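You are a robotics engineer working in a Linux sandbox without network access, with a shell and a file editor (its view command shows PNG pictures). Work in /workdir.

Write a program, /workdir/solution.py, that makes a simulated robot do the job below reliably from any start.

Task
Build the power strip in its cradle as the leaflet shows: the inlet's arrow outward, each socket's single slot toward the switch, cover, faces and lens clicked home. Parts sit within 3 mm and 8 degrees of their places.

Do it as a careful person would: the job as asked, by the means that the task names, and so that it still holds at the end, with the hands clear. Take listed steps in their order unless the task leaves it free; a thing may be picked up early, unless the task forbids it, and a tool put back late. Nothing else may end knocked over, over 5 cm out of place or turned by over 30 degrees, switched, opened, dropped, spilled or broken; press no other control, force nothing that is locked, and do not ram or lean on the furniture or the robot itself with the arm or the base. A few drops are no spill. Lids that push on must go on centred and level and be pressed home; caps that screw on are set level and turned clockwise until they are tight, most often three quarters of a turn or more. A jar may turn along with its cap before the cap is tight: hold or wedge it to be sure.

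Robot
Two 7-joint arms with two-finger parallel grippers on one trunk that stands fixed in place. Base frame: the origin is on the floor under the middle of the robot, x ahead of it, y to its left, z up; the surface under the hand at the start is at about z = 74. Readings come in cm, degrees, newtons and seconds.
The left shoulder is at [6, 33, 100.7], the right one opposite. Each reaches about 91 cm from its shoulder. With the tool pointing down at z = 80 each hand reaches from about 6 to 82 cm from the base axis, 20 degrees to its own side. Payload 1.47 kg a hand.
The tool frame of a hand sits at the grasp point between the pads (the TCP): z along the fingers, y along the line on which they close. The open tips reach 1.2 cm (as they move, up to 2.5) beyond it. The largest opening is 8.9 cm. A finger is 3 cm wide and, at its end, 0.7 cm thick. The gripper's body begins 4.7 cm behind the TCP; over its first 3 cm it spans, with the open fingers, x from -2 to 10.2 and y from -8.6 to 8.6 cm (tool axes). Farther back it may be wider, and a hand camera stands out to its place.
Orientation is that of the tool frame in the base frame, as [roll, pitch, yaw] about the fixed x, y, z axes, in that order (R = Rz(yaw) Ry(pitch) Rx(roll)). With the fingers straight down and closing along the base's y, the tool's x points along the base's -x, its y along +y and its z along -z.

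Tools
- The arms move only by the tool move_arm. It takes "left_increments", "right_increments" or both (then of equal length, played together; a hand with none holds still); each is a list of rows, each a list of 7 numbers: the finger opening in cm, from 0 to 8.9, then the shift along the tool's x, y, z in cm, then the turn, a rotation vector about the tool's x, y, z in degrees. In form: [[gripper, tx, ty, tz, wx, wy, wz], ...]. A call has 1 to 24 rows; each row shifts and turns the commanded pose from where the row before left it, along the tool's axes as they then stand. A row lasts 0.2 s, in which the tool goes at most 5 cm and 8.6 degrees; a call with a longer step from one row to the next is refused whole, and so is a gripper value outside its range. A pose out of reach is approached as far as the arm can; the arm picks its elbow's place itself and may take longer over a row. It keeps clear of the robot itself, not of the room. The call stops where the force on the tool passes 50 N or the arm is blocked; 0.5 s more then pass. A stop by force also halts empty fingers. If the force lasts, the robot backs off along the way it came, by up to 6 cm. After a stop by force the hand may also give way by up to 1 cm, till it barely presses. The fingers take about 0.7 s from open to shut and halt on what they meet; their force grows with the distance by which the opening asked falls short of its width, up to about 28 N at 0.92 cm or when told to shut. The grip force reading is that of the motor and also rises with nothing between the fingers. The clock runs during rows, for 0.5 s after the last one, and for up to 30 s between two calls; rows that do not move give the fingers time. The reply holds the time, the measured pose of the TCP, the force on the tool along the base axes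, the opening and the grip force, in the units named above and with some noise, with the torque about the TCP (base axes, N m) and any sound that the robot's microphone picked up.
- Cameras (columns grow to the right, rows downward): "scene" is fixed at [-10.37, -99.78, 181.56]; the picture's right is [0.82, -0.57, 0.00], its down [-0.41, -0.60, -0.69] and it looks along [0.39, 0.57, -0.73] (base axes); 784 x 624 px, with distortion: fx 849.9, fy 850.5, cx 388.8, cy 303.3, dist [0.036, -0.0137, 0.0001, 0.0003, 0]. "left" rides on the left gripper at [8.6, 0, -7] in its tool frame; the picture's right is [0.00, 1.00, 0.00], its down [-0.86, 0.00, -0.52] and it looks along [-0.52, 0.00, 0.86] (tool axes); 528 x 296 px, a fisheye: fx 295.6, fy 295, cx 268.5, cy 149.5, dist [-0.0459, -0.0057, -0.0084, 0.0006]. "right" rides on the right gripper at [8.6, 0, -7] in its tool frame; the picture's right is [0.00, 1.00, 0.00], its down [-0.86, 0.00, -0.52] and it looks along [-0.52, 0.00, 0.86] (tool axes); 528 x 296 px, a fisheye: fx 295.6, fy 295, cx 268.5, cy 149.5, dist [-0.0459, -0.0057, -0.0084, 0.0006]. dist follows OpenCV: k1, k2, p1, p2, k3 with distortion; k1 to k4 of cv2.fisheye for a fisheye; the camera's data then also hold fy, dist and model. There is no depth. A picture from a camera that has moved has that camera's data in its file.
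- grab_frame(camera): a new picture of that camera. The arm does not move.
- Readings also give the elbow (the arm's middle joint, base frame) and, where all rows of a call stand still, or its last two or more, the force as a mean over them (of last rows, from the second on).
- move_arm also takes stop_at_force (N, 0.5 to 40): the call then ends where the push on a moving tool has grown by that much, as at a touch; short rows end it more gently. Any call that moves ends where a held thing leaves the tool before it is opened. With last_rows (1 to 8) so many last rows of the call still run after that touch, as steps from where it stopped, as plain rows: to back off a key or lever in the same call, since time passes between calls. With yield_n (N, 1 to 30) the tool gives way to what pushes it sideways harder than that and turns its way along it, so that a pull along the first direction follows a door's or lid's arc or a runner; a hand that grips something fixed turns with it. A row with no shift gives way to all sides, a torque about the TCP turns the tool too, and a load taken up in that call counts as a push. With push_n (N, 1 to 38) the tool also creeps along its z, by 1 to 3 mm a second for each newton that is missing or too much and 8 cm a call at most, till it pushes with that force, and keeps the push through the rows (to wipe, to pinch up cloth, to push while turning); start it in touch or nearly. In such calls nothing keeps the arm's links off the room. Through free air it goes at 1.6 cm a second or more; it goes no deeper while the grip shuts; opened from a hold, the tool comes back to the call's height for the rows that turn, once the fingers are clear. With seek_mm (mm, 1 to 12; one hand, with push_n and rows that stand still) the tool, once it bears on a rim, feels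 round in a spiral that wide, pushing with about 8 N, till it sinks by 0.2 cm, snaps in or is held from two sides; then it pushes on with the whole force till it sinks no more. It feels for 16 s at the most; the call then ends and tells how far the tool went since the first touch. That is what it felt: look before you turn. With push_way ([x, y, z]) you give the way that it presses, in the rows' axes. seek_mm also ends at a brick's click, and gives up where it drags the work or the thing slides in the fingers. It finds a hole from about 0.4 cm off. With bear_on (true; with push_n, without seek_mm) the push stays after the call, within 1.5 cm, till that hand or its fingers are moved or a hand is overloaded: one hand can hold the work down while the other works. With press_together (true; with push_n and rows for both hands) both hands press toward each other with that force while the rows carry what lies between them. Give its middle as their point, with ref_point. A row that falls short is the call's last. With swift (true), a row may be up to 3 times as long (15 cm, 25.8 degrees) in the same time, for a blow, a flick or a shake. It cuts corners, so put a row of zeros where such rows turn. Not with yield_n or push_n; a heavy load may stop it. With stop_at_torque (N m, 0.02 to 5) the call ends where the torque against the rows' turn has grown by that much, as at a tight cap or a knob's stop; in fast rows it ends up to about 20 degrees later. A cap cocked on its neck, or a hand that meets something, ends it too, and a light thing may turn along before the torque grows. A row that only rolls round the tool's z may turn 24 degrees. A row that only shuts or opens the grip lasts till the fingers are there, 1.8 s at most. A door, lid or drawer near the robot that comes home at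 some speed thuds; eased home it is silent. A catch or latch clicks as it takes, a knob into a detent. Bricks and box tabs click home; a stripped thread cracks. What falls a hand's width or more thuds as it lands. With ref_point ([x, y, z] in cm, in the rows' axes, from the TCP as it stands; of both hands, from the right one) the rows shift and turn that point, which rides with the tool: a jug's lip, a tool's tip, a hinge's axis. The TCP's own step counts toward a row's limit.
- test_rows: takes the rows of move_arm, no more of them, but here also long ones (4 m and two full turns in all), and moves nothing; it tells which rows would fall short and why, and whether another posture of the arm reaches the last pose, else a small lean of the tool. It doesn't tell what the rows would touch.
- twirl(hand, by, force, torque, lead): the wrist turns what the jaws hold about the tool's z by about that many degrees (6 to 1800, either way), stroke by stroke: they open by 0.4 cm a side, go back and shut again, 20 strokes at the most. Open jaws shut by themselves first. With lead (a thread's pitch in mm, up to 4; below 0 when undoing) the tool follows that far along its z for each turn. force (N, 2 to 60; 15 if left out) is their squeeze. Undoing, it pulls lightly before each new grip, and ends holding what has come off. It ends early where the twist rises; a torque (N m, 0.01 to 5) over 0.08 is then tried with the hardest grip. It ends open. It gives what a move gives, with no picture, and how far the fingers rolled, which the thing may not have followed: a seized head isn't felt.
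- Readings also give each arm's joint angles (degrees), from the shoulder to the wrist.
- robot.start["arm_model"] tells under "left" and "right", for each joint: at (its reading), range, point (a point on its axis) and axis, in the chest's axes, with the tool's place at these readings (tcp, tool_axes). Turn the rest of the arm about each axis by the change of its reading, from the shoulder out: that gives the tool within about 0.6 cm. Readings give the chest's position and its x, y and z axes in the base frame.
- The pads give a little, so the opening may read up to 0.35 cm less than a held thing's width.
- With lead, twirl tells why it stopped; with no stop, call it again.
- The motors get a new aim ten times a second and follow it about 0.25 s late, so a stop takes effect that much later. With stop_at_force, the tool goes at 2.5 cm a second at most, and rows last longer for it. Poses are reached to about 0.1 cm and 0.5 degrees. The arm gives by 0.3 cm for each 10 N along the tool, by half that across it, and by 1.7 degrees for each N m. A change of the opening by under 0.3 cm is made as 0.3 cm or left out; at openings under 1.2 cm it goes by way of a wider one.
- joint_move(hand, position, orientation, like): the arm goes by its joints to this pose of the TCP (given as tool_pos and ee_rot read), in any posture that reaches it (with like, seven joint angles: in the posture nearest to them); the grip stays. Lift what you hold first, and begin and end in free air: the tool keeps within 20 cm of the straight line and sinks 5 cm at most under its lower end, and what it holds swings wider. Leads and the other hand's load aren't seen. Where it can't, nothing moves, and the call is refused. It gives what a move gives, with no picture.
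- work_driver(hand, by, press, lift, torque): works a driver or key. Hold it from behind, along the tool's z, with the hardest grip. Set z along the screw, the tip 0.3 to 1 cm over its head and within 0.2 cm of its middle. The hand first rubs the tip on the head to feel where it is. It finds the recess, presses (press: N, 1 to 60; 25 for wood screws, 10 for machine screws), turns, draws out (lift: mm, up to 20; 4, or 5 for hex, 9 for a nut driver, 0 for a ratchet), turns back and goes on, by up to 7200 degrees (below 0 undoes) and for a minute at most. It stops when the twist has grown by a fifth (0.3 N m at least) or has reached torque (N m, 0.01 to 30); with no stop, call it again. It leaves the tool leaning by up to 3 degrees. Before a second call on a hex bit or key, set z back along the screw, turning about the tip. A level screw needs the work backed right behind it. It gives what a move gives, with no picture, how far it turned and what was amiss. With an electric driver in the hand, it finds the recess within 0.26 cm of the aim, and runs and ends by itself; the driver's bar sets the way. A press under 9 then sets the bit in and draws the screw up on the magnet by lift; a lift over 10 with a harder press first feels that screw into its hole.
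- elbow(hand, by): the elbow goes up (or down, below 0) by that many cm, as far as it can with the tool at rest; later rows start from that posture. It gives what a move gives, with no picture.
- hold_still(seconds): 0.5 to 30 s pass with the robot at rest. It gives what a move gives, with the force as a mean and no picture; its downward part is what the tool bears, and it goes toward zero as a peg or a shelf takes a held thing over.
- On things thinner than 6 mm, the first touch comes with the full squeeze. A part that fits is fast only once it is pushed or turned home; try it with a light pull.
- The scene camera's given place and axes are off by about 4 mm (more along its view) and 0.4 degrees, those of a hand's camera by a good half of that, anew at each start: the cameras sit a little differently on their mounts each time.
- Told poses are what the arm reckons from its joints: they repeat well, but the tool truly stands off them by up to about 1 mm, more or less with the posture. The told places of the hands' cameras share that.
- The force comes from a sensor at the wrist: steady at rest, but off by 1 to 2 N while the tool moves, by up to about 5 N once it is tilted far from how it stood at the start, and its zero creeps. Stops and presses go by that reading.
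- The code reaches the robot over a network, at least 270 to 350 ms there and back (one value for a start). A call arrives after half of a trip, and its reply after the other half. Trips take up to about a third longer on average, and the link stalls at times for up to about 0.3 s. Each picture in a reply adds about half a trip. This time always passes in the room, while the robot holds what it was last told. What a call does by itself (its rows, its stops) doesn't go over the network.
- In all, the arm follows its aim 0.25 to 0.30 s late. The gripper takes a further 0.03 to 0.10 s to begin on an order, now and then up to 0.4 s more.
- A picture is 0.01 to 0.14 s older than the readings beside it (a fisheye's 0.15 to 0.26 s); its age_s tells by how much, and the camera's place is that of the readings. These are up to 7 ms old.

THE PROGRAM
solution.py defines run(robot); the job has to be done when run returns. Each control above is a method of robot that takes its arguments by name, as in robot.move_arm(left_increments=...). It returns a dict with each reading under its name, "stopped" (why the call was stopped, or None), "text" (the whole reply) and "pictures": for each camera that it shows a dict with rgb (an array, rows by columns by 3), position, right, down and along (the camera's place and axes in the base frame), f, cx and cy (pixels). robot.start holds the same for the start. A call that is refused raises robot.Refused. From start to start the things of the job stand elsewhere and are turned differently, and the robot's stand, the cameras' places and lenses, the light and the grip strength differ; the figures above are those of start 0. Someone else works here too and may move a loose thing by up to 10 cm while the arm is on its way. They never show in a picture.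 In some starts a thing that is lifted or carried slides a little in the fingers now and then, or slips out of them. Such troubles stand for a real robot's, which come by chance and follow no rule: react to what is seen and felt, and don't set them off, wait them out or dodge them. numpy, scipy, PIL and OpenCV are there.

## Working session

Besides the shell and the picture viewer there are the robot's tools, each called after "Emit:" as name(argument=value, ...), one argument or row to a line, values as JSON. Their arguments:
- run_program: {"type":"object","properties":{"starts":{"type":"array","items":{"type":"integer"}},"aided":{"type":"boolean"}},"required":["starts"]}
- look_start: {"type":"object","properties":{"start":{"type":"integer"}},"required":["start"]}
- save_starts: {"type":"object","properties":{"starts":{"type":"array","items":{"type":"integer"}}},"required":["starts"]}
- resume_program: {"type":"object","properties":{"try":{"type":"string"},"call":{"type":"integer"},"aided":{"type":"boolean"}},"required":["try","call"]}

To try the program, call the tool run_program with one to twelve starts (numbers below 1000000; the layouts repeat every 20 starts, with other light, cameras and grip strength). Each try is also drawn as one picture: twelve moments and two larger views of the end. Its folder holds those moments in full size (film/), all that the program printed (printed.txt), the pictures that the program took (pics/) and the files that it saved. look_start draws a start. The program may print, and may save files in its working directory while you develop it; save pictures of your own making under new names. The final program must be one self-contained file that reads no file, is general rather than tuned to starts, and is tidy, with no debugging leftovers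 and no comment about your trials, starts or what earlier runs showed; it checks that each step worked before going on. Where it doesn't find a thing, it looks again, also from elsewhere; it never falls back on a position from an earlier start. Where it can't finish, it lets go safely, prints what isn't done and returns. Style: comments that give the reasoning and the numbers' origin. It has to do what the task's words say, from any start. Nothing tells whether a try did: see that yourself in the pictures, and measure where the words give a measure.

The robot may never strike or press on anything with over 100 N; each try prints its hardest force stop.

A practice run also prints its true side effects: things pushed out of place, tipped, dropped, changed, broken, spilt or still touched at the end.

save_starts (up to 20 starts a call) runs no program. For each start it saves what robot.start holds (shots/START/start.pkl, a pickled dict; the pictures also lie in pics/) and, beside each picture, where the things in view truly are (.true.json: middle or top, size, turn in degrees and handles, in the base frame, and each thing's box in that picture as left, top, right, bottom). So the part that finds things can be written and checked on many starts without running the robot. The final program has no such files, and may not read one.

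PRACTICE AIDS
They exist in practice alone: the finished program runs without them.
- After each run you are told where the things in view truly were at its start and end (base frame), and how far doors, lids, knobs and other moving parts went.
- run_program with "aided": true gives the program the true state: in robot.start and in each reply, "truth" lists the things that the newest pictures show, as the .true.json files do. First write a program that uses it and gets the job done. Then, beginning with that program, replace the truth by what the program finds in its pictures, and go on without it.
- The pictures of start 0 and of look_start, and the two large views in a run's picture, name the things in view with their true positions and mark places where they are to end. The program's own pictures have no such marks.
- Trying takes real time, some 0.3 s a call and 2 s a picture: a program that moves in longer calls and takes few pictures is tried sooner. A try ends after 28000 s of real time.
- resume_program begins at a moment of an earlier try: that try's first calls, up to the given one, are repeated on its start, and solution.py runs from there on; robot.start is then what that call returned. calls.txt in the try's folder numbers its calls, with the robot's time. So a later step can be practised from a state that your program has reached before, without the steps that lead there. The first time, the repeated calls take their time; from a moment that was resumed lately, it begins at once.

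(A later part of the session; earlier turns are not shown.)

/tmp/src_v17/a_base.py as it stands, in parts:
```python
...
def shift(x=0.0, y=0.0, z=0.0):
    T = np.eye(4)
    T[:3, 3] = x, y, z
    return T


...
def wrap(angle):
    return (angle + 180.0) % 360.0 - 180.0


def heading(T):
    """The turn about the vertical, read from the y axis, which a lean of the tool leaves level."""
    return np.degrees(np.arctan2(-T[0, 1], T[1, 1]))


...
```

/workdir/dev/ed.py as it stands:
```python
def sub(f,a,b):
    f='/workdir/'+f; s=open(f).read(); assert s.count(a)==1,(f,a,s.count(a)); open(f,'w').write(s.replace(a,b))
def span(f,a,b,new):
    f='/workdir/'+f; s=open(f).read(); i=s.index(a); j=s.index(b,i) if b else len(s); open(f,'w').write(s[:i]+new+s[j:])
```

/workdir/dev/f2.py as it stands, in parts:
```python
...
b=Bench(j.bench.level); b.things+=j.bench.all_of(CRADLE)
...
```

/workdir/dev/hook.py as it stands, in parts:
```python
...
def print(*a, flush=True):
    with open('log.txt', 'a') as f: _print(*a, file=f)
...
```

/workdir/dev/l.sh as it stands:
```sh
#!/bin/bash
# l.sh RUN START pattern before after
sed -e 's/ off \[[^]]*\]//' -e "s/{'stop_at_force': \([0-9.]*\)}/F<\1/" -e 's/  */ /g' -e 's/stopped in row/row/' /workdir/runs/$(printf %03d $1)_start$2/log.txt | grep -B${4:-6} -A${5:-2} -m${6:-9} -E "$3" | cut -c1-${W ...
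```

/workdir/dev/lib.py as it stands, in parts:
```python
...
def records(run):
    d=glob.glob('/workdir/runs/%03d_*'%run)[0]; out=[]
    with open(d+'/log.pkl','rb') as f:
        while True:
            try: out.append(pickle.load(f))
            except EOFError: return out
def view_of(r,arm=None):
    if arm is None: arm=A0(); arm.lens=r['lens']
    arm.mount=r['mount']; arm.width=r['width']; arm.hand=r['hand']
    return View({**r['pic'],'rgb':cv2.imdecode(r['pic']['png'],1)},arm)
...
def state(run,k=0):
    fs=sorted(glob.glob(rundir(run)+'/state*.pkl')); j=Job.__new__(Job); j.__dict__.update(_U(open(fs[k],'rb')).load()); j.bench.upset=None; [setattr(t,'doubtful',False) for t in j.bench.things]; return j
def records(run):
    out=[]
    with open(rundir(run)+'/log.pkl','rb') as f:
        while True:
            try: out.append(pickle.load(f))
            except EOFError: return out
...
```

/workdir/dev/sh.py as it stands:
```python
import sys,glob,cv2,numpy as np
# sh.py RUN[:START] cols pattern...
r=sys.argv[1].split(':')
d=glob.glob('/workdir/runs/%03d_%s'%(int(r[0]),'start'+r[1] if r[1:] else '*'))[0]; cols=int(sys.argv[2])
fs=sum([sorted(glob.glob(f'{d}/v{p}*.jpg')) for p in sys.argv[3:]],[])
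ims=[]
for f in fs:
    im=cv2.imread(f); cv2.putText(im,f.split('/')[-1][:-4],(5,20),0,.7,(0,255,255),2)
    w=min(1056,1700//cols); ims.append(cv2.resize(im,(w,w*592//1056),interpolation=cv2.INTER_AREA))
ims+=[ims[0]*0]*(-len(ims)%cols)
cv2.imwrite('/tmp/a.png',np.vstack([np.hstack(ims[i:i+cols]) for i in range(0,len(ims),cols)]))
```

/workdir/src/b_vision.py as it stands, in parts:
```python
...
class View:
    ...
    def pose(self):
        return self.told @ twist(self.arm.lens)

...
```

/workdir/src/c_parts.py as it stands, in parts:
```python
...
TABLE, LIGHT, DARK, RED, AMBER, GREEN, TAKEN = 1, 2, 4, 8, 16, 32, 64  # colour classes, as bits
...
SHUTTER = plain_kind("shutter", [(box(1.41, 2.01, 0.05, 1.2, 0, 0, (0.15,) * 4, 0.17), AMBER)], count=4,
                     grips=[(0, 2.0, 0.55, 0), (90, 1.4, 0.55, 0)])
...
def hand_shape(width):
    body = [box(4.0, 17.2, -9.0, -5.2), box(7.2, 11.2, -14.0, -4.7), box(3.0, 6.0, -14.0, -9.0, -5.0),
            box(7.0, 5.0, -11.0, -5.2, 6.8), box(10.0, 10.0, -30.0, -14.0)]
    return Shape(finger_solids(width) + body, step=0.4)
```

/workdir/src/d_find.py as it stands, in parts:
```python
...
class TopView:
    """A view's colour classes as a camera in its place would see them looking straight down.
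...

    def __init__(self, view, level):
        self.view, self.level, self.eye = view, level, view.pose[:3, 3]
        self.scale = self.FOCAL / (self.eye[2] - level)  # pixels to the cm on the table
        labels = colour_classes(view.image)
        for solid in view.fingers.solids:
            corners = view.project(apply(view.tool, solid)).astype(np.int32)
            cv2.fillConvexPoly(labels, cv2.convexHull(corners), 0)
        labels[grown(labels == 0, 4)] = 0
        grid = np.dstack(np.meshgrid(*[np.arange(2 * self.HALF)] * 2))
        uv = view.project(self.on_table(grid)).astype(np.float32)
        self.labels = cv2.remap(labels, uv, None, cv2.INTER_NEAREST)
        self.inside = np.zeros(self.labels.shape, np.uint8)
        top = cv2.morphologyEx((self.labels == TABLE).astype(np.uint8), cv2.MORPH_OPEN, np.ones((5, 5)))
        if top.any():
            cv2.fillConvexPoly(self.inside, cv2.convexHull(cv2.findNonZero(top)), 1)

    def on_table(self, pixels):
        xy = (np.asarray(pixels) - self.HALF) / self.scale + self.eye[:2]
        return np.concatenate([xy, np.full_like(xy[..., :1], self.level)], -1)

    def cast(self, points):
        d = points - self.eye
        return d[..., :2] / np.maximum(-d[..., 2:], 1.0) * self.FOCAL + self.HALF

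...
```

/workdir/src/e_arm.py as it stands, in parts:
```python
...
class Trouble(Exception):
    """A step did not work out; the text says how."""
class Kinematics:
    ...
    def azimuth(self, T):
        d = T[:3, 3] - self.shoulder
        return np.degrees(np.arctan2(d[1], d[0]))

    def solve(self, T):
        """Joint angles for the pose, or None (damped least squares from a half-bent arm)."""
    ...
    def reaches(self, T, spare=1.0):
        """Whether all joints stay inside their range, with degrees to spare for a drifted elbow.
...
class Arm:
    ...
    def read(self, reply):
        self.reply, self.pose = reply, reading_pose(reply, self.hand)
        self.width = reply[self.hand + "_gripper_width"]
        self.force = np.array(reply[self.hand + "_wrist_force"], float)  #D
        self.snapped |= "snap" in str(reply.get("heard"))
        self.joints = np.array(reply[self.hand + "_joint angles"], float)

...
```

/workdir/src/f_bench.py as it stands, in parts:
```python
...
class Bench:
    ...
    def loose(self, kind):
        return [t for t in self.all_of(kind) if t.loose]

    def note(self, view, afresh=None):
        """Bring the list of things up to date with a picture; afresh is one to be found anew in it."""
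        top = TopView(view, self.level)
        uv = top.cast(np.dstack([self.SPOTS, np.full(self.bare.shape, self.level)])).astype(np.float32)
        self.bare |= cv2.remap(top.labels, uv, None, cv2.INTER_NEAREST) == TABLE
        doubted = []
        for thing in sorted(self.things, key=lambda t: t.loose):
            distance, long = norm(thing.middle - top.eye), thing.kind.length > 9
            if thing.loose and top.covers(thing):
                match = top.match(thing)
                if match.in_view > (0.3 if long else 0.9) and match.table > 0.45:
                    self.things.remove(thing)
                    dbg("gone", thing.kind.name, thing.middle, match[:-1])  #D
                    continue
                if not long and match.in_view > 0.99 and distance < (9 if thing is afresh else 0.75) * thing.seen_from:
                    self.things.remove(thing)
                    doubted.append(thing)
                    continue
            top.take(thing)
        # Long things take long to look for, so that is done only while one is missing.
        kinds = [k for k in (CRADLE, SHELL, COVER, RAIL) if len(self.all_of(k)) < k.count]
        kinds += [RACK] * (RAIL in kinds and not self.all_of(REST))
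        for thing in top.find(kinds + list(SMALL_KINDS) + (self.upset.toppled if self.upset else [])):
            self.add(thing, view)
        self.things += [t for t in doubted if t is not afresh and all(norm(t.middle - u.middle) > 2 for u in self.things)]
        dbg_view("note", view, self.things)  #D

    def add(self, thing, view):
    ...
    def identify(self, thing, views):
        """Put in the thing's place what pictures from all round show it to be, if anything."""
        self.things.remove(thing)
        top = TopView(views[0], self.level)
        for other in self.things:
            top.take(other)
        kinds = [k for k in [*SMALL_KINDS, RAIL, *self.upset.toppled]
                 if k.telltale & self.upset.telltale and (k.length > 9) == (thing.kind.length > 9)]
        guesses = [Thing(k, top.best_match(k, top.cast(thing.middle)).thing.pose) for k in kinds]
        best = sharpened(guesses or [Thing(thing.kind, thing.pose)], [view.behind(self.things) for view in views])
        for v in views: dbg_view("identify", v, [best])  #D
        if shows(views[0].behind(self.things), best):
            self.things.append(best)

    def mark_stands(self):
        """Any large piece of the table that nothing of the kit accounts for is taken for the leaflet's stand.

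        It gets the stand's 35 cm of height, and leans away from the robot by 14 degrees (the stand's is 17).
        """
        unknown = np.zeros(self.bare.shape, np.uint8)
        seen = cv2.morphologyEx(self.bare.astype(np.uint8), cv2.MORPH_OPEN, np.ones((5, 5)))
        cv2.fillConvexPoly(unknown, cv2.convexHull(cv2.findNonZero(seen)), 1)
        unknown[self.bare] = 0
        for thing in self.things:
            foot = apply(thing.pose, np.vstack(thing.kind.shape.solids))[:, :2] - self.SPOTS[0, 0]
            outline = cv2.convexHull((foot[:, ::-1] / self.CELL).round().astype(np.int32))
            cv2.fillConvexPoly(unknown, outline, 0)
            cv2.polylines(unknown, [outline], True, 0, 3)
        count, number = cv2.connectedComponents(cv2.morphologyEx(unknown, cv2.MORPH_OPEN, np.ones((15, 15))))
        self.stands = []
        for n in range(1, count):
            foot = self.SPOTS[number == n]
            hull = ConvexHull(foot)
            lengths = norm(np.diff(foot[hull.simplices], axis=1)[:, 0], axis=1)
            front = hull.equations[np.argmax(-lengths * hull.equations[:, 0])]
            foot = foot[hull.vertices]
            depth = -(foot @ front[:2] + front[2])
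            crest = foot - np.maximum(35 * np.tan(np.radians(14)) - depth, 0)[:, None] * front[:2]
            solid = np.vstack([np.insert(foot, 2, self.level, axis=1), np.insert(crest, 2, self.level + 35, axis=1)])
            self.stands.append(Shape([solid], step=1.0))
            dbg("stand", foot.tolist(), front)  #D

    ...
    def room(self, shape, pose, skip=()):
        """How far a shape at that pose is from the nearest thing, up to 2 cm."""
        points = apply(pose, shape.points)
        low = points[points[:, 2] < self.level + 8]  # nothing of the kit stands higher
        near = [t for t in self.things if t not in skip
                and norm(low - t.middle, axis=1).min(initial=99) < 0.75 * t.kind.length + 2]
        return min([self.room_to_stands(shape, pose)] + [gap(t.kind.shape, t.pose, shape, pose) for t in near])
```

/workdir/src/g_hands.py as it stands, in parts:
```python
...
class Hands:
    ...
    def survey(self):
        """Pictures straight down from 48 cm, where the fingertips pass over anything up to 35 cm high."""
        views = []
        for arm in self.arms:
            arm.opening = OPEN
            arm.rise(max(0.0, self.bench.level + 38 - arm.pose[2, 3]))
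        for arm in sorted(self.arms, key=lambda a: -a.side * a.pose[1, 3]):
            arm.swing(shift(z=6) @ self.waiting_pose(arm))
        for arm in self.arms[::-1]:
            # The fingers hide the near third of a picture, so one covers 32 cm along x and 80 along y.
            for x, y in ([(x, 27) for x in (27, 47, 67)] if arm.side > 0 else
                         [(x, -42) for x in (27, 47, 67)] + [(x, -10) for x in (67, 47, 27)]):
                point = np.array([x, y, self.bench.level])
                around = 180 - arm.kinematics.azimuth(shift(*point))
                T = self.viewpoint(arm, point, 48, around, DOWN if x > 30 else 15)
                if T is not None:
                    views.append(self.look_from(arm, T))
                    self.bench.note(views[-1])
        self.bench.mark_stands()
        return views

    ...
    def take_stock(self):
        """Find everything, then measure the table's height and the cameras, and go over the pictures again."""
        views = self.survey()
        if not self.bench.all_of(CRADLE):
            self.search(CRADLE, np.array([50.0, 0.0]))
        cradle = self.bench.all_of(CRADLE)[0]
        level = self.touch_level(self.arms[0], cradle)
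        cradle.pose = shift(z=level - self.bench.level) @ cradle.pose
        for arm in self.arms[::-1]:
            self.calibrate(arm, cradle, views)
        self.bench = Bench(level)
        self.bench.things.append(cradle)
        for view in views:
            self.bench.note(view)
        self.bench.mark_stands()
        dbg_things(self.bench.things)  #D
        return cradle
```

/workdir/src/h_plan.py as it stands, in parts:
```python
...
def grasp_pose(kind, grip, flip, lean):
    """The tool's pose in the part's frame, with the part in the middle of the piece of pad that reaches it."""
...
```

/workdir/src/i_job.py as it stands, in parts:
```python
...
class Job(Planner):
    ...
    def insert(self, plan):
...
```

View /tmp/a.png

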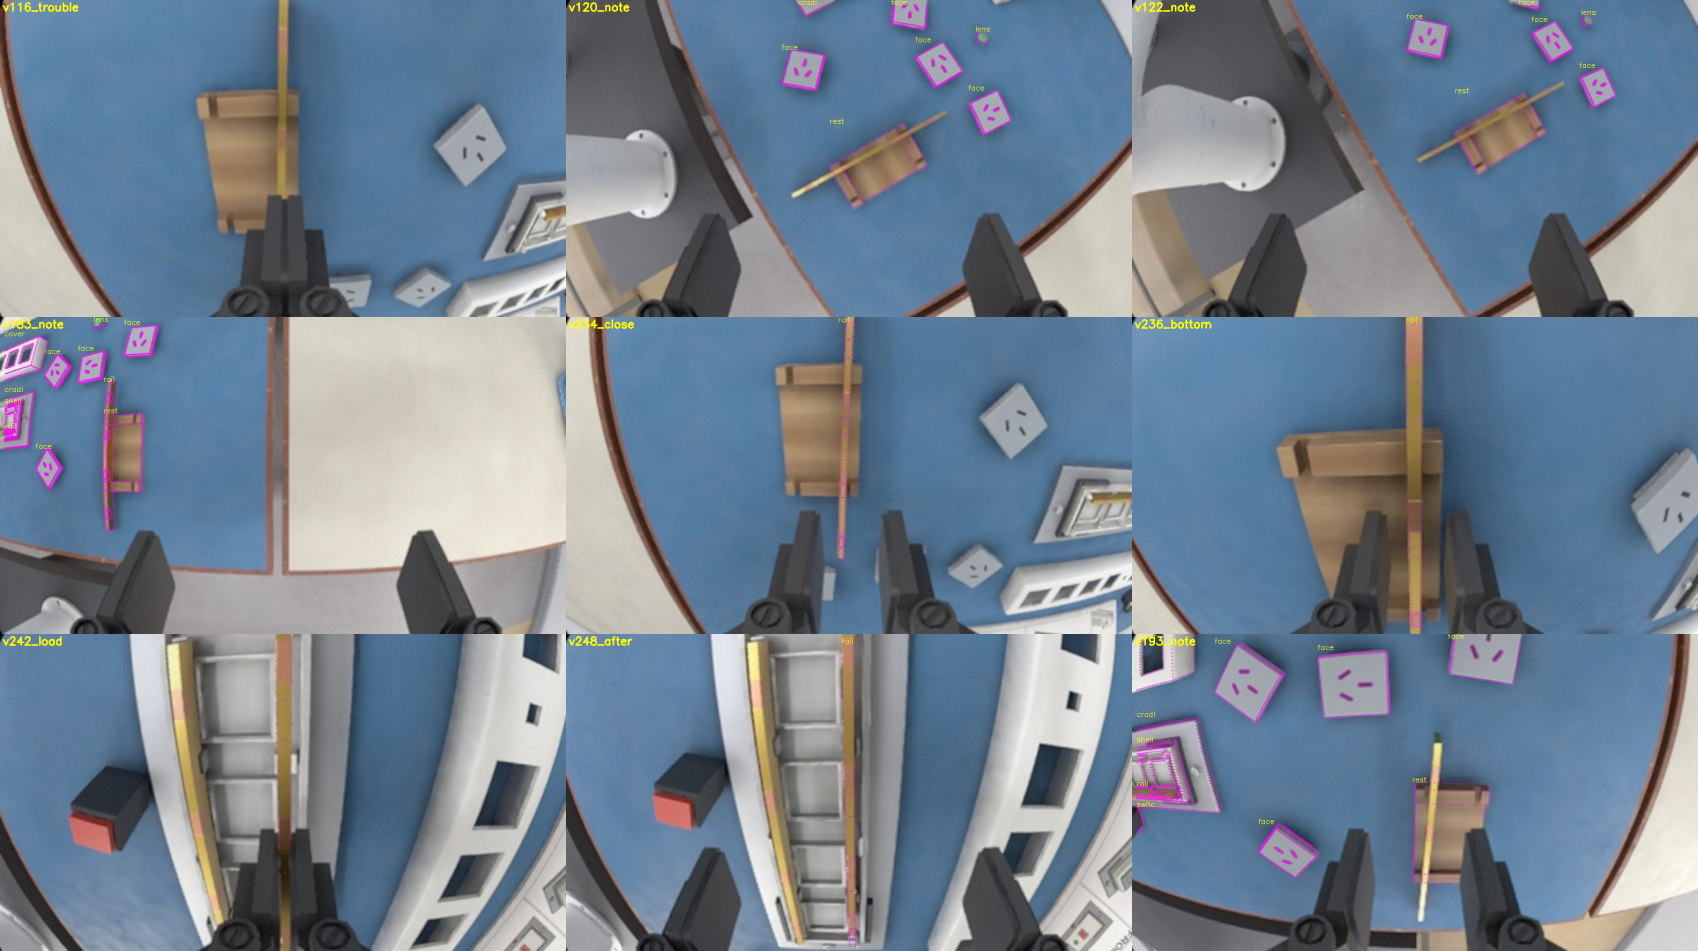

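```bash
cd /workdir && python3 dev/t6.py 19 | cut -c1-200 | head -30; W=170 dev/l.sh 19 9 'TROUBLE there is no free' 12 14 1; grep -h "stand \|thing" runs/019_start9/log.txt | tail -26 | cut -c1-150 | grep -i "stand\|face\|lens"; grep -h "stand \|thing" runs/019_start16/log.txt | cut -c1-150 | grep -i "stand\|shell\|inlet\|shutter\|cradle\|face"
```

```text
shell 9 snap 0 tries ['019_start15:93']
    t 0.00 0.03 0.06 | p 0.00 0.00 0.00 | f 0.00 0.00 0.00 | dz 0.02 0.03 0.07 | dxy 0.02 0.03 0.10 | ang 0.02 0.10 0.17 | off 0.05 0.07 0.14 | sup 0.76 0.77 0.80
rail 18 snap 0 tries []
    t 0.00 0.06 0.70 | p -0.01 0.04 0.16 | f -0.10 0.80 1.60 | dz -0.01 0.04 0.27 | dxy 0.01 0.03 0.04 | ang 0.08 0.15 0.39 | off 0.04 0.08 0.33 | sup 0.63 0.81 0.93
inlet 9 snap 0 tries []
    t -0.05 0.05 0.07 | p -0.11 0.04 0.06 | f 0.60 1.40 3.10 | dz -0.04 0.02 0.31 | dxy 0.07 0.13 0.19 | ang 2.09 4.00 4.38 | off 0.11 0.20 0.48 | sup 0.68 0.76 0.86
switch 9 snap 0 tries ['019_start10:159', '019_start11:154', '019_start9:146']
    t 0.42 0.61 0.68 | p -0.01 0.03 0.08 | f -0.60 0.60 1.60 | dz 0.01 0.04 0.09 | dxy 0.03 0.06 0.12 | ang 0.74 1.04 2.04 | off 0.07 0.11 0.16 | sup 0.72 0.81 0.86
resistor 9 snap 0 tries []
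    t -0.02 0.10 0.27 | p 0.00 0.00 0.00 | f 0.00 0.00 0.00 | dz -0.03 -0.01 0.04 | dxy 0.02 0.08 0.14 | ang 0.56 0.94 1.66 | off 0.04 0.08 0.16 | sup 0.67 0.80 0.90
contact block 36 snap 0 tries ['019_start10:225', '019_start10:253', '019_start11:228', '019_start11:264', '019_start13:197', '019_start13:231', '019_start13:261', '019_start15:202', '019_start15:247'
    t -0.02 0.31 0.91 | p -0.13 0.04 0.11 | f 0.40 1.35 4.00 | dz 0.01 0.07 0.20 | dxy 0.00 0.03 0.08 | ang 0.27 0.69 2.84 | off 0.05 0.09 0.27 | sup 0.55 0.59 0.67
shutter 35 snap 0 tries []
    t 0.11 0.15 0.21 | p -0.28 -0.09 0.17 | f 0.40 2.20 4.70 | dz 0.01 0.13 0.27 | dxy 0.01 0.03 0.07 | ang 0.48 1.59 3.48 | off 0.03 0.18 0.29 | sup 0.69 0.74 0.83
cover 8 snap 8 tries []
    t 0.14 0.17 0.19 | p -0.02 0.01 0.04 | f 0.10 1.25 2.20 | dz -0.03 0.04 0.06 | dxy 0.01 0.05 0.11 | ang 0.11 0.20 0.41 | off 0.07 0.11 0.19 | sup 0.89 0.91 0.94
socket face 31 snap 28 tries ['019_start12:341', '019_start9:371']
    t 0.15 0.20 0.64 | p -0.09 0.04 0.20 | f -1.80 1.30 3.40 | dz -0.13 0.04 0.22 | dxy 0.00 0.02 0.08 | ang 0.16 0.58 2.70 | off 0.02 0.08 0.25 | sup 0.75 0.82 0.87
lens 7 snap 3 tries ['019_start7:400']
    t -0.01 0.54 0.62 | p -0.16 -0.11 0.07 | f -1.30 1.00 2.50 | dz -0.04 -0.01 0.08 | dxy 0.01 0.03 0.06 | ang 0.20 1.77 2.30 | off 0.02 0.07 0.15 | sup 0.73 0.82 0.87
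 .375 r 1 [ 46.76 -26.27 85.65] F [-0.6 -1.4 -0.1] w 8.88 J [-11. 138. 100.] 
[376] strip [ 0.02 -0.01 -0. ] 0.79
[376] after [-0.05 -0.02 -0.13 -0.27 2.2 -0.05] 0.22 0.75
[376] STATE step 18 time 787.8
[376] PLAN socket face insert right [ 71.16 -38.39 74.78] yaw -148.59 lean -0.0 4.2 6.0 [ 46.79 -31.38 78.29]
 .377 r 22 [ 71.23 -38.41 83.31] F [-0.5 -1.5 -0.2] w 5.99 J [ 2. 75. -35.] 
[378] close socket face [ 71.16 -38.4 74.78] -148.51 0.9
 .379 r 13 F<6.0 [ 71.19 -38.4 77.27] F [-0.5 -1.4 0.3] w 5.99 J [ 1. 77. -35.] 
[380] bottom [-0.02 -0.03 0. ] -0.17 0.78
 .381 r 1 [ 71.18 -38.39 77.29] F [-0.3 -1.5 0.6] w 4.2 J [ 1. 77. -35.] 
[381] held 4.2 [-0.05 0.02 -0.04 0.3 -0. 0.08]
 .382 r 3 [ 71.14 -38.33 84.3 ] F [-0.3 -1.5 0. ] w 4.2 J [ 2. 75. -35.] 
[382] TROUBLE there is no free way for the right hand
Trying again: there is no free way for the right hand
 .384 r 2 [ 68.04 -44.02 84.3 ] F [-0.6 -1.7 0.1] w 4.2 J [ 1. 84. -41.] 
 .385 r 18 F<6.0 [ 68.09 -43.97 77.29] F [-1. -1.5 0.8] w 4.2 J [ 1. 86. -41.] row 18 (right hand): F 
[385] set down socket face -0.01 [-1. -1.5 0.8]
 .387 r 1 [ 68.1 -43.97 77.29] F [-0.5 -1.6 0.2] w 4.87 J [ 1. 86. -41.] 
 .388 r 2 [ 68.1 -43.97 81.27] F [-0.4 -1.7 0. ] w 4.87 J [ 1. 85. -41.] 
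[388] TROUBLE no hand can get at the socket face
Trying again: no hand can get at the socket face
[389] TROUBLE no hand can get at the socket face
Trying again: no hand can get at the socket face
[390] TROUBLE no hand can get at the socket face
Trying again: no hand can get at the socket face
[391] TROUBLE no hand can get at the socket face
Trying again: no hand can get at the socket face
[23] stand [[71.0, -14.5], [71.0, -29.0], [78.0, -29.5], [89.0, -29.5], [94.0, -20.0], [94.5, -17.0], [94.5, 4.0], [91.0, 12.0], [85.0, 12.5], [72.5, 
[64] stand [[88.5, -29.5], [93.5, -19.5], [93.5, 4.5], [90.5, 12.0], [86.5, 12.5], [72.0, 12.5], [71.0, -3.0], [70.5, -11.5], [70.5, -28.5], [72.0, -2
[64]   thing socket face [ 38.76 -47.72  74.78] 67.32 45.44 True
[64]   thing lens [ 31.97 -45.92  74.76] 133.33 45.96 True
[64]   thing socket face [ 57.34 -71.39  74.78] 41.43 56.49 True
[64]   thing socket face [ 62.21 -39.7   74.78] 13.23 49.49 True
[64]   thing socket face [ 71.16 -38.39  74.78] -148.59 47.47 True
[23] stand [[94.0, -4.0], [78.5, -4.0], [75.0, -4.5], [75.0, -46.0], [85.0, -47.5], [91.0, -48.0], [98.5, -48.0], [98.5, -23.0]] [-1.  0. 75.]
[63] stand [[81.0, -4.5], [81.0, -47.0], [83.5, -47.5], [89.0, -48.0], [98.5, -48.0], [98.5, -23.5], [93.5, -4.5]] [-1.  0. 81.]
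[63]   thing cradle [ 51.8  -18.39  74.75] -90.02 53.12 False
[63]   thing shutter [34.39 -3.9  74.65] 77.57 55.13 True
[63]   thing shell [ 76.52 -24.95  74.95] -90.03 76.13 True
[63]   thing shutter [61.74 19.96 74.65] 33.22 49.98 True
[63]   thing shutter [54.84 25.82 74.65] 94.97 47.82 True
[63]   thing shutter [75.61 13.11 74.65] -7.28 49.72 True
[63]   thing socket face [ 36.88 -44.91  74.76] 0.29 45.85 True
[63]   thing inlet [ 33.68 -26.81  75.52] -147.68 47.78 True
[63]   thing socket face [ 59.9  -58.69  74.76] 130.08 51.98 True
[63]   thing socket face [ 69.64 -39.88  74.76] 6.12 52.59 True
[63]   thing socket face [ 68.66 -22.45  74.76] -79.38 51.32 True
```

```bash
cd /workdir && ls runs/019_start16/*.jpg | sed 's/.*\///' | tr '\n' ' ' | cut -c1-600; echo; python3 dev/sh.py 19:16 3 016_note 018_note 020_note 022_note 023_note 013_note 014_note 011_note 012_note 021_note 019_note 017_note 015_note; grep -n "gone" runs/019_start16/log.txt | cut -c1-200
```

```text
v006_note.jpg v008_note.jpg v010_note.jpg v013_note.jpg v015_note.jpg v017_note.jpg v019_note.jpg v021_note.jpg v023_note.jpg v041_cal.jpg v063_cal.jpg v063_note.jpg v064_trouble.jpg v065_trouble.jpg v066_trouble.jpg v067_trouble.jpg v068_trouble.jpg v069_trouble.jpg 
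```

View /tmp/a.png

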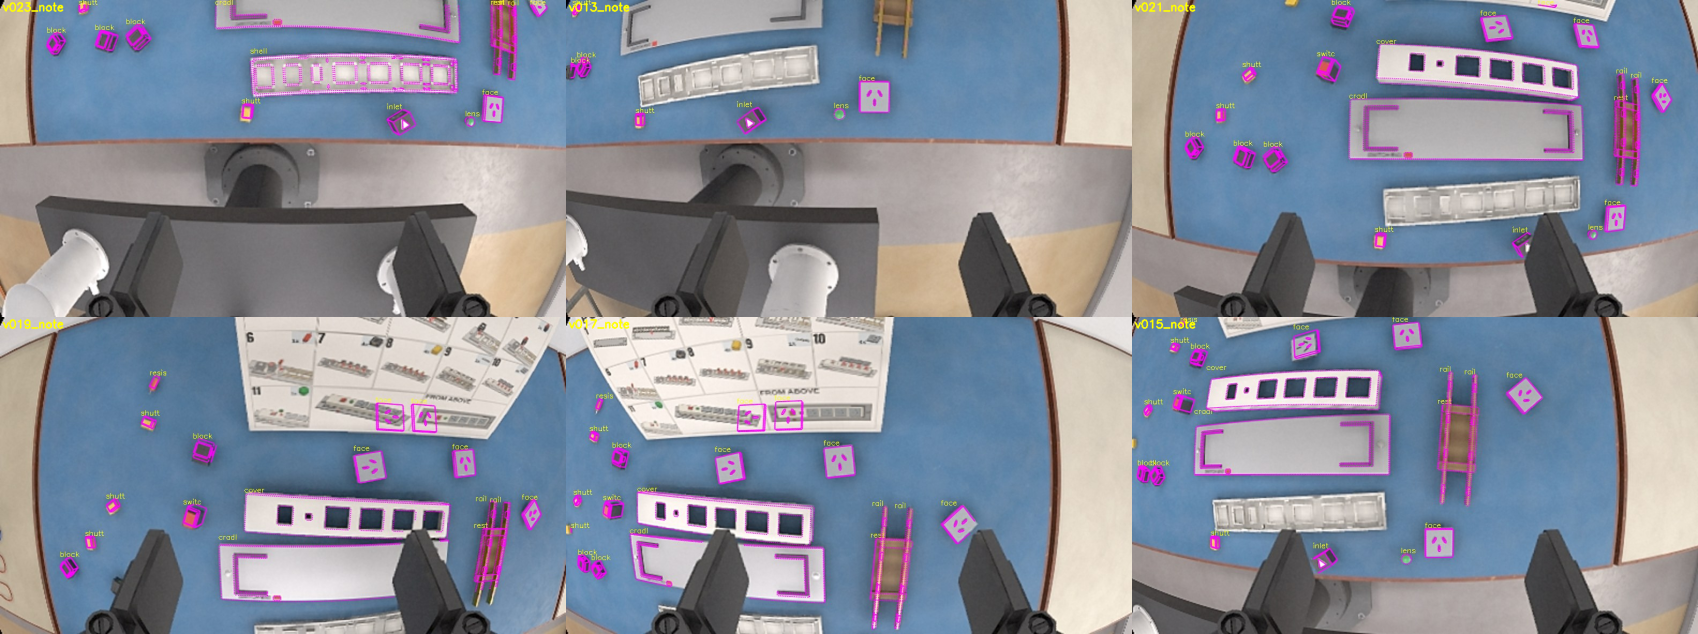

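```bash
cd /workdir && cat dev/lib.py dev/f2.py dev/s1.py; python3 dev/sh.py 19:16 2 010_note 008_note
```

```text
import pickle,json,sys,glob,time
for f in sorted(glob.glob('/workdir/src/*.py')): exec(compile(open(f).read(),f,'exec'))
np.set_printoptions(precision=2,suppress=True,linewidth=200)
NAMES={'lower shell':SHELL,'strip cover':COVER,'contact rail':RAIL,'mains inlet':INLET,'rocker switch':SWITCH,'sleeved resistor':RESISTOR,'contact block':BLOCK,'safety shutter':SHUTTER,'socket face':FACE}
class FakeArm:
    def __init__(s,st,h):
        s.lens=np.zeros(6); s.width=8.9; p=st['pictures'][h]
        T=shift(*st[h+'_tool_pos']); T[:3,:3]=Rotation.from_euler('xyz',st[h+'_ee_rot'],degrees=True).as_matrix()
        C=shift(*p['position']); C[:3,:3]=Rotation.from_matrix(np.array([p['right'],p['down'],p['along']]).T).as_matrix()
        s.mount=inv(T)@C
def draw(v,things,scale=2,gam=.8,label=True):
    im=cv2.resize((255*(v.rgb/255.)**gam).astype(np.uint8),None,fx=scale,fy=scale,interpolation=cv2.INTER_CUBIC)
    for t in things:
        idx,_,uv,n=seen_edges(v,t.kind.shape,inv(v.pose)@t.pose)
        for u in uv: cv2.circle(im,tuple(int(round(a*16)) for a in (u+.5)*scale-.5),8,(255,0,255),-1,cv2.LINE_AA,4)
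        if label and len(uv): cv2.putText(im,t.kind.name.split()[-1][:5],tuple(int(a) for a in uv.min(0)*scale),0,.45,(255,255,0),1)
    return im
def sheet(ims,cols,fn='/tmp/a.png'):
    ims=list(ims)+[ims[0]*0]*(-len(ims)%cols)
    cv2.imwrite(fn,np.vstack([np.hstack(ims[i:i+cols]) for i in range(0,len(ims),cols)])[...,::-1])
PAL=np.zeros((65,3),np.uint8); PAL[[1,2,4,8,16,32,64]]=[(40,80,160),(220,220,220),(60,60,60),(255,0,0),(230,180,0),(0,220,0),(160,0,160)]
def dbg(*a): print(*[round(float(x), 2) if isinstance(x, (float, np.floating)) else x for x in a])
def dbg_view(*a): pass
def dbg_terms(*a): pass
def dbg_things(*a): pass
def dbg_state(*a): pass
def kind_id(k): return k.name if k.part is k else '%s %d' % (k.name, k.part.toppled.index(k))
KINDS={kind_id(k): k for p in list(globals().values()) if isinstance(p, Kind) for k in [p] + p.toppled}
class A0: pass
def records(run):
    d=glob.glob('/workdir/runs/%03d_*'%run)[0]; out=[]
    with open(d+'/log.pkl','rb') as f:
        while True:
            try: out.append(pickle.load(f))
            except EOFError: return out
def view_of(r,arm=None):
    if arm is None: arm=A0(); arm.lens=r['lens']
    arm.mount=r['mount']; arm.width=r['width']; arm.hand=r['hand']
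    return View({**r['pic'],'rgb':cv2.imdecode(r['pic']['png'],1)},arm)
def things_of(r):
    out=[]
    for n,p,l,sf in r['things']: t=Thing(KINDS[n],p,sf); t.loose=l; out.append(t)
    return out
class _U(pickle.Unpickler):
    def persistent_load(s,i):
        if i in ('robot','refused'): return None
        if i[:4]=='cls:': return globals()[i[4:]]
        return KINDS[i[5:]]
def rundir(run): return glob.glob('/workdir/runs/%03d_*'%run if isinstance(run,int) else '/workdir/runs/%03d_start%d'%run)[0]
def state(run,k=0):
    fs=sorted(glob.glob(rundir(run)+'/state*.pkl')); j=Job.__new__(Job); j.__dict__.update(_U(open(fs[k],'rb')).load()); j.bench.upset=None; [setattr(t,'doubtful',False) for t in j.bench.things]; return j
def records(run):
    out=[]
    with open(rundir(run)+'/log.pkl','rb') as f:
        while True:
            try: out.append(pickle.load(f))
            except EOFError: return out
def dbg_find(*a): pass
def rs(s): return tuple(map(int,s.split(':'))) if ':' in s else int(s)
def dbg_tries(*a): pass
# f2.py RUN:START x y : matches near a place in the survey views
__name__='x'
exec(open('/workdir/dev/s1.py').read())
run=rs(sys.argv[1]); P=np.array(list(map(float,sys.argv[2:4])))
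first,second=survey_views(run); j=state(run)
_bm=TopView.best_match
def bm(s,kind,pixel,radius,*a):
    m=_bm(s,kind,pixel,radius,*a)
    if norm(m.thing.middle[:2]-P)<3: print('   ',kind.name,m.thing.middle,np.round(m[:-1],2))
    return m
TopView.best_match=bm
def dbg_find(view,thing,best,edges):
    if norm(thing.middle[:2]-P)<3: print('  FIND',thing.kind.name,thing.middle,len(edges),edges.mean().round(2))
b=Bench(j.bench.level); b.things+=j.bench.all_of(CRADLE)
for r in second: print(r['call'],view_of(r).pose[:3,3]); b.note(view_of(r))
# re-run the stock-taking on recorded survey views and compare with the truth
exec(open('/workdir/dev/lib.py').read())
import multiprocessing as mp
def truth(start):
    out={}
    for f in glob.glob('/workdir/shots/%d/pics/*.true.json'%(start%20)):
        for t in json.load(open(f))['things']: out[t['name'],tuple(t['centre'])]=t
    return list(out.values())
def survey_views(run):
    R=records(run); first=[]; 
    for r in R:
        if r['tag']=='note': first.append(r)
        else: break
    second=[r for r in R if r['tag']=='note'][len(first):2*len(first)]
    return first,second
def one(run):
    first,second=survey_views(run); j=state(run); out=[]
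    for recs,level,keep in ((first,74.0,[]),(second,j.bench.level,j.bench.all_of(CRADLE))):
        t0=time.process_time(); b=Bench(level); b.things+=keep
        for r in recs: b.note(view_of(r))
        b.mark_stands(); tr=truth(run[1]); msg=[]
        for k in (CRADLE,SHELL,COVER,RAIL)+SMALL_KINDS:
            if len(b.all_of(k))!=k.count: msg.append('%s x%d %s'%(k.name,len(b.all_of(k)),[t.middle[:2].round() for t in b.all_of(k)]))
        for t in tr:
            k=NAMES.get(t['name'])
            if k:
                m=min(b.all_of(k),key=lambda u:norm(u.middle-t['centre']),default=None)
                if m is None or norm((m.middle-t['centre'])[:2])>1.0: msg.append('miss %s %s'%(k.name,t['centre'][:2]))
                elif abs(wrap((heading(m.pose)-t['yaw'])*k.turns))/k.turns>8: msg.append('yaw %s %.0f'%(k.name,wrap(heading(m.pose)-t['yaw'])))
        out.append('%s %.0fs stands %d: %s'%(run,time.process_time()-t0,len(b.stands),msg))
    return '\n'.join(out)
def all_runs(first=15):
    return [(int(d[-len(d.split('/')[-1]):][:3]),int(d.split('start')[1])) for d in sorted(glob.glob('/workdir/runs/*')) if int(d.split('/')[-1][:3])>=first and glob.glob(d+'/state*')]
if __name__=='__main__':
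    def dbg(*a): pass
    cv2.setNumThreads(1)
    with mp.Pool(2) as p:
        for s in p.imap(one,all_runs(int(sys.argv[1]))): print(s,flush=True)
```

View /tmp/a.png

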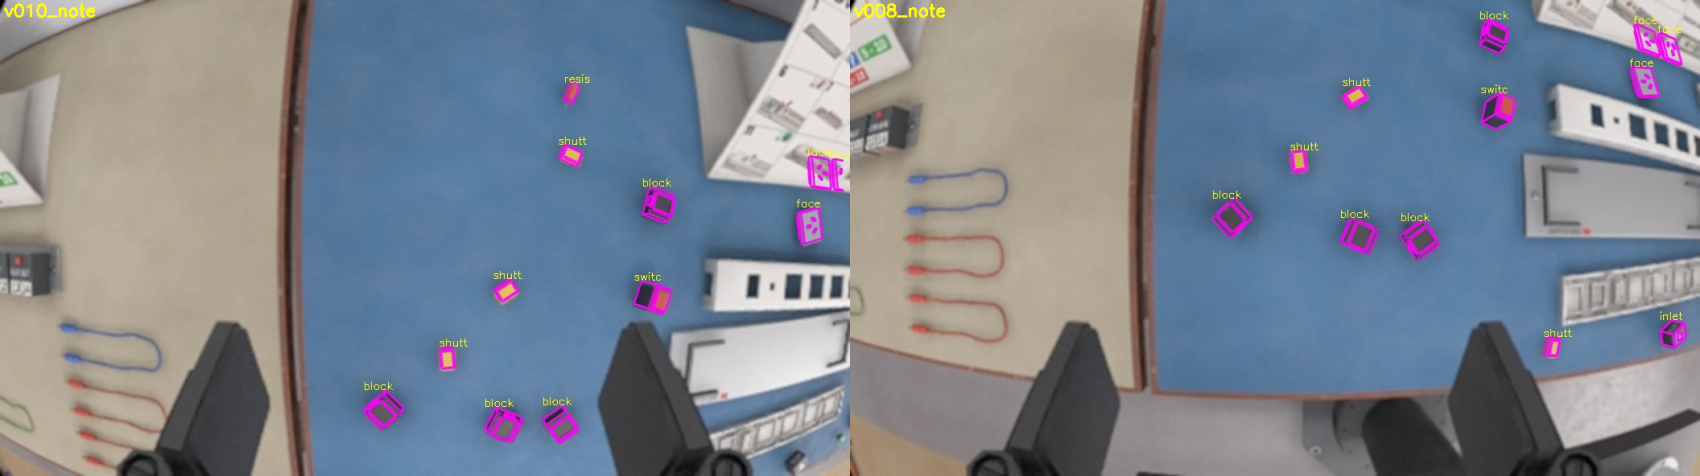

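```bash
cd /workdir && cat dev/ed.py && python3 - <<'E'
import sys; sys.path.insert(0,'dev')
from ed import *
s=open('dev/f2.py').read().replace("kind,pixel,radius,*a)","kind,pixel,*a)").replace("for r in second: print","for r in second: b.note_table(view_of(r))\nfor r in second: print")
open('dev/f2.py','w').write(s)
s=open('dev/s1.py').read().replace("        for r in recs: b.note(view_of(r))","        for r in recs: b.note_table(view_of(r))\n        for r in recs: b.note(view_of(r))")
open('dev/s1.py','w').write(s)
E
```

```text
def sub(f,a,b):
    f='/workdir/'+f; s=open(f).read(); assert s.count(a)==1,(f,a,s.count(a)); open(f,'w').write(s.replace(a,b))
def span(f,a,b,new):
    f='/workdir/'+f; s=open(f).read(); i=s.index(a); j=s.index(b,i) if b else len(s); open(f,'w').write(s[:i]+new+s[j:])
```

```bash
cd /workdir && python3 - <<'E'
import sys; sys.path.insert(0,'dev')
from ed import *
span('src/d_find.py','''        self.inside = np.zeros(self.labels.shape, np.uint8)''','''    def on_table''','''        self.inside = np.zeros(self.labels.shape, np.uint8)  # within the table's outline
        if outline is not None:
            cv2.fillConvexPoly(self.inside, self.cast(np.insert(outline, 2, level, axis=1)).astype(np.int32), 1)

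''')
sub('src/d_find.py','def __init__(self, view, level):','def __init__(self, view, level, outline=None):')
span('src/f_bench.py','''    def note(self, view, afresh=None):''','''        doubted = []''','''    def note_table(self, view):
        top = TopView(view, self.level)
        uv = top.cast(np.insert(self.SPOTS, 2, self.level, axis=2)).astype(np.float32)
        self.bare |= cv2.remap(top.labels, uv, None, cv2.INTER_NEAREST) == TABLE

    def outline(self):
        """The corners of the table top, as cells of the map."""
        seen = cv2.morphologyEx(self.bare.astype(np.uint8), cv2.MORPH_OPEN, np.ones((5, 5)))
        if not seen.any():
            raise Trouble("the table was not seen")
        return cv2.convexHull(cv2.findNonZero(seen))[:, 0]

    def top_view(self, view):
        columns, rows = self.outline().T
        return TopView(view, self.level, self.SPOTS[rows, columns])

    def note_all(self, views):
        """Start from a set of pictures. The table's outline comes first, since it tells what lies on it."""
        for view in views:
            self.note_table(view)
        for view in views:
            self.note(view)
        self.mark_stands()

    def note(self, view, afresh=None):
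        """Bring the list of things up to date with a picture; afresh is one to be found anew in it."""
        self.note_table(view)
        top = self.top_view(view)
''')
sub('src/f_bench.py','''        top = TopView(views[0], self.level)
''','''        top = self.top_view(views[0])
''')
sub('src/f_bench.py','''        seen = cv2.morphologyEx(self.bare.astype(np.uint8), cv2.MORPH_OPEN, np.ones((5, 5)))
        cv2.fillConvexPoly(unknown, cv2.convexHull(cv2.findNonZero(seen)), 1)
''','''        cv2.fillConvexPoly(unknown, self.outline(), 1)
''')
sub('src/g_hands.py','''                    self.bench.note(views[-1])
        self.bench.mark_stands()
''','''        self.bench.note_all(views)
''')
sub('src/g_hands.py','''        for view in views:
            self.bench.note(view)
        self.bench.mark_stands()
''','''        self.bench.note_all(views)
''')
E
export OMP_NUM_THREADS=1; python3 dev/f2.py 19:16 40.7 -20.8 | grep -v "face\|cradle\|cover"
```

```text
63 [ 40.23  27.   119.78]
    shell [ 40.81 -20.69  74.95] [144.48   0.77   0.     0.8    1.  ]
    shell [ 40.71 -20.74  74.95] [144.29   0.77   0.     0.8    1.  ]
63 [ 47.09  27.09 121.83]
    shell [ 40.79 -20.75  74.95] [165.99   0.86   0.     0.89   1.  ]
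    shell [ 40.75 -20.55  74.95] [166.58   0.87   0.     0.9    1.  ]
    shell [ 40.64 -20.63  74.95] [166.28   0.86   0.01   0.89   1.  ]
63 [ 67.08  27.02 121.65]
    shell [ 40.77 -21.7   74.95] [79.5   0.39  0.01  0.43  1.  ]
63 [ 40.51 -41.8  120.38]
    shell [ 40.77 -20.81  74.95] [175.6    0.96   0.01   1.     1.  ]
  FIND shell [ 40.66 -20.76  74.95] 1200 0.76
63 [ 47.35 -41.86 122.31]
63 [ 67.25 -41.74 122.26]
63 [ 67.14  -9.71 122.35]
63 [ 47.26  -9.9  122.24]
63 [ 40.48  -9.84 120.39]
```

```bash
cd /workdir && export OMP_NUM_THREADS=1; cat > dev/q1.py <<'E'
exec(open('/workdir/dev/lib.py').read())
R=records((19,9)); 
seen=set()
for r in R:
    l=tuple(tuple(np.round(p[:2,3])) for n,p,lo,sf in r['things'] if n=='socket face' and lo)
    if l not in seen and r['tag']=='note': seen.add(l); print(r['call'],r['tag'],[(int(a),int(b)) for a,b in l])
j=state((19,11),-1); print([np.vstack(s.solids).round().tolist() for s in j.bench.stands])
t=j.bench.loose(SHUTTER)[0]; print(t.middle,heading(t.pose))
arm=j.arms[1]
for lean in (0,10,20,30,40,50):
  for g in SHUTTER.grips:
    for flip in (0,180):
      T=t.pose@grasp_pose(SHUTTER,(g[0],g[1],.25,0),flip,lean)
      q=arm.kinematics.solve(T)
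      print(lean,round(wrap(heading(T)-arm.kinematics.azimuth(T))),arm.kinematics.reaches(T),arm.kinematics.reaches(shift(z=7)@T),round(float(j.bench.room(hand_shape(3.),T,[t])),1), q if q is None else q.round())
E
python3 dev/q1.py; python3 dev/sh.py 19:11 2 010_note 315_
```

```text
6 note []
13 note [(39, -48)]
15 note [(39, -48), (57, -72), (62, -40)]
17 note [(39, -48), (57, -72), (62, -40), (71, -38)]
64 note [(39, -48), (57, -71), (62, -40)]
64 note [(39, -48), (57, -71), (62, -40), (71, -38)]
261 note [(39, -48), (57, -71), (62, -40), (71, -38), (73, 10)]
326 note [(57, -71), (62, -40), (71, -38), (73, 10), (39, -48)]
343 note [(62, -40), (71, -38), (73, 10), (57, -71)]
359 note [(71, -38), (73, 10), (62, -40)]
378 note [(73, 10), (71, -38)]
[[[98.0, 15.0, 74.0], [76.0, 15.0, 74.0], [76.0, 12.0, 74.0], [76.0, -26.0, 74.0], [94.0, -26.0, 74.0], [98.0, -18.0, 74.0], [98.0, 6.0, 74.0], [98.0, 15.0, 109.0], [85.0, 15.0, 109.0], [85.0, 12.0, 109.0], [85.0, -26.0, 109.0], [94.0, -26.0, 109.0], [98.0, -18.0, 109.0], [98.0, 6.0, 109.0]]]
[81.27 20.47 74.67] 95.42952434455395
0 105 False False -4.7 None
0 -75 False False -1.2 None
0 -165 False False -3.1 None
0 15 False False -3.1 None
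10 105 False False -3.5 None
10 -75 False False -3.9 None
10 -165 False False -3.1 [10. 73.  0. 37. -3. 61. 17.]
10 15 False False -3.1 None
20 105 False False -2.4 None
20 -75 False False -5.9 None
20 -165 True True -3.1 [10. 61.  0. 63. -9. 38. 22.]
20 15 False False -3.1 None
30 105 False False -0.7 None
30 -75 False False -7.3 None
30 -165 True True -2.7 [ 10.  56.   0.  76. -23.  20.  35.]
30 15 False False -3.0 None
40 104 False False 1.3 None
40 -75 False False -8.3 None
40 -165 False True -1.5 [  7.  55.   0.  81. -58.  10.  68.]
40 15 False False -2.8 None
50 104 False False 2.0 None
50 -74 False False -9.1 None
50 -165 True False -0.9 [   7.   55.    0.   78. -105.   10.  114.]
50 15 False False -2.7 None
```

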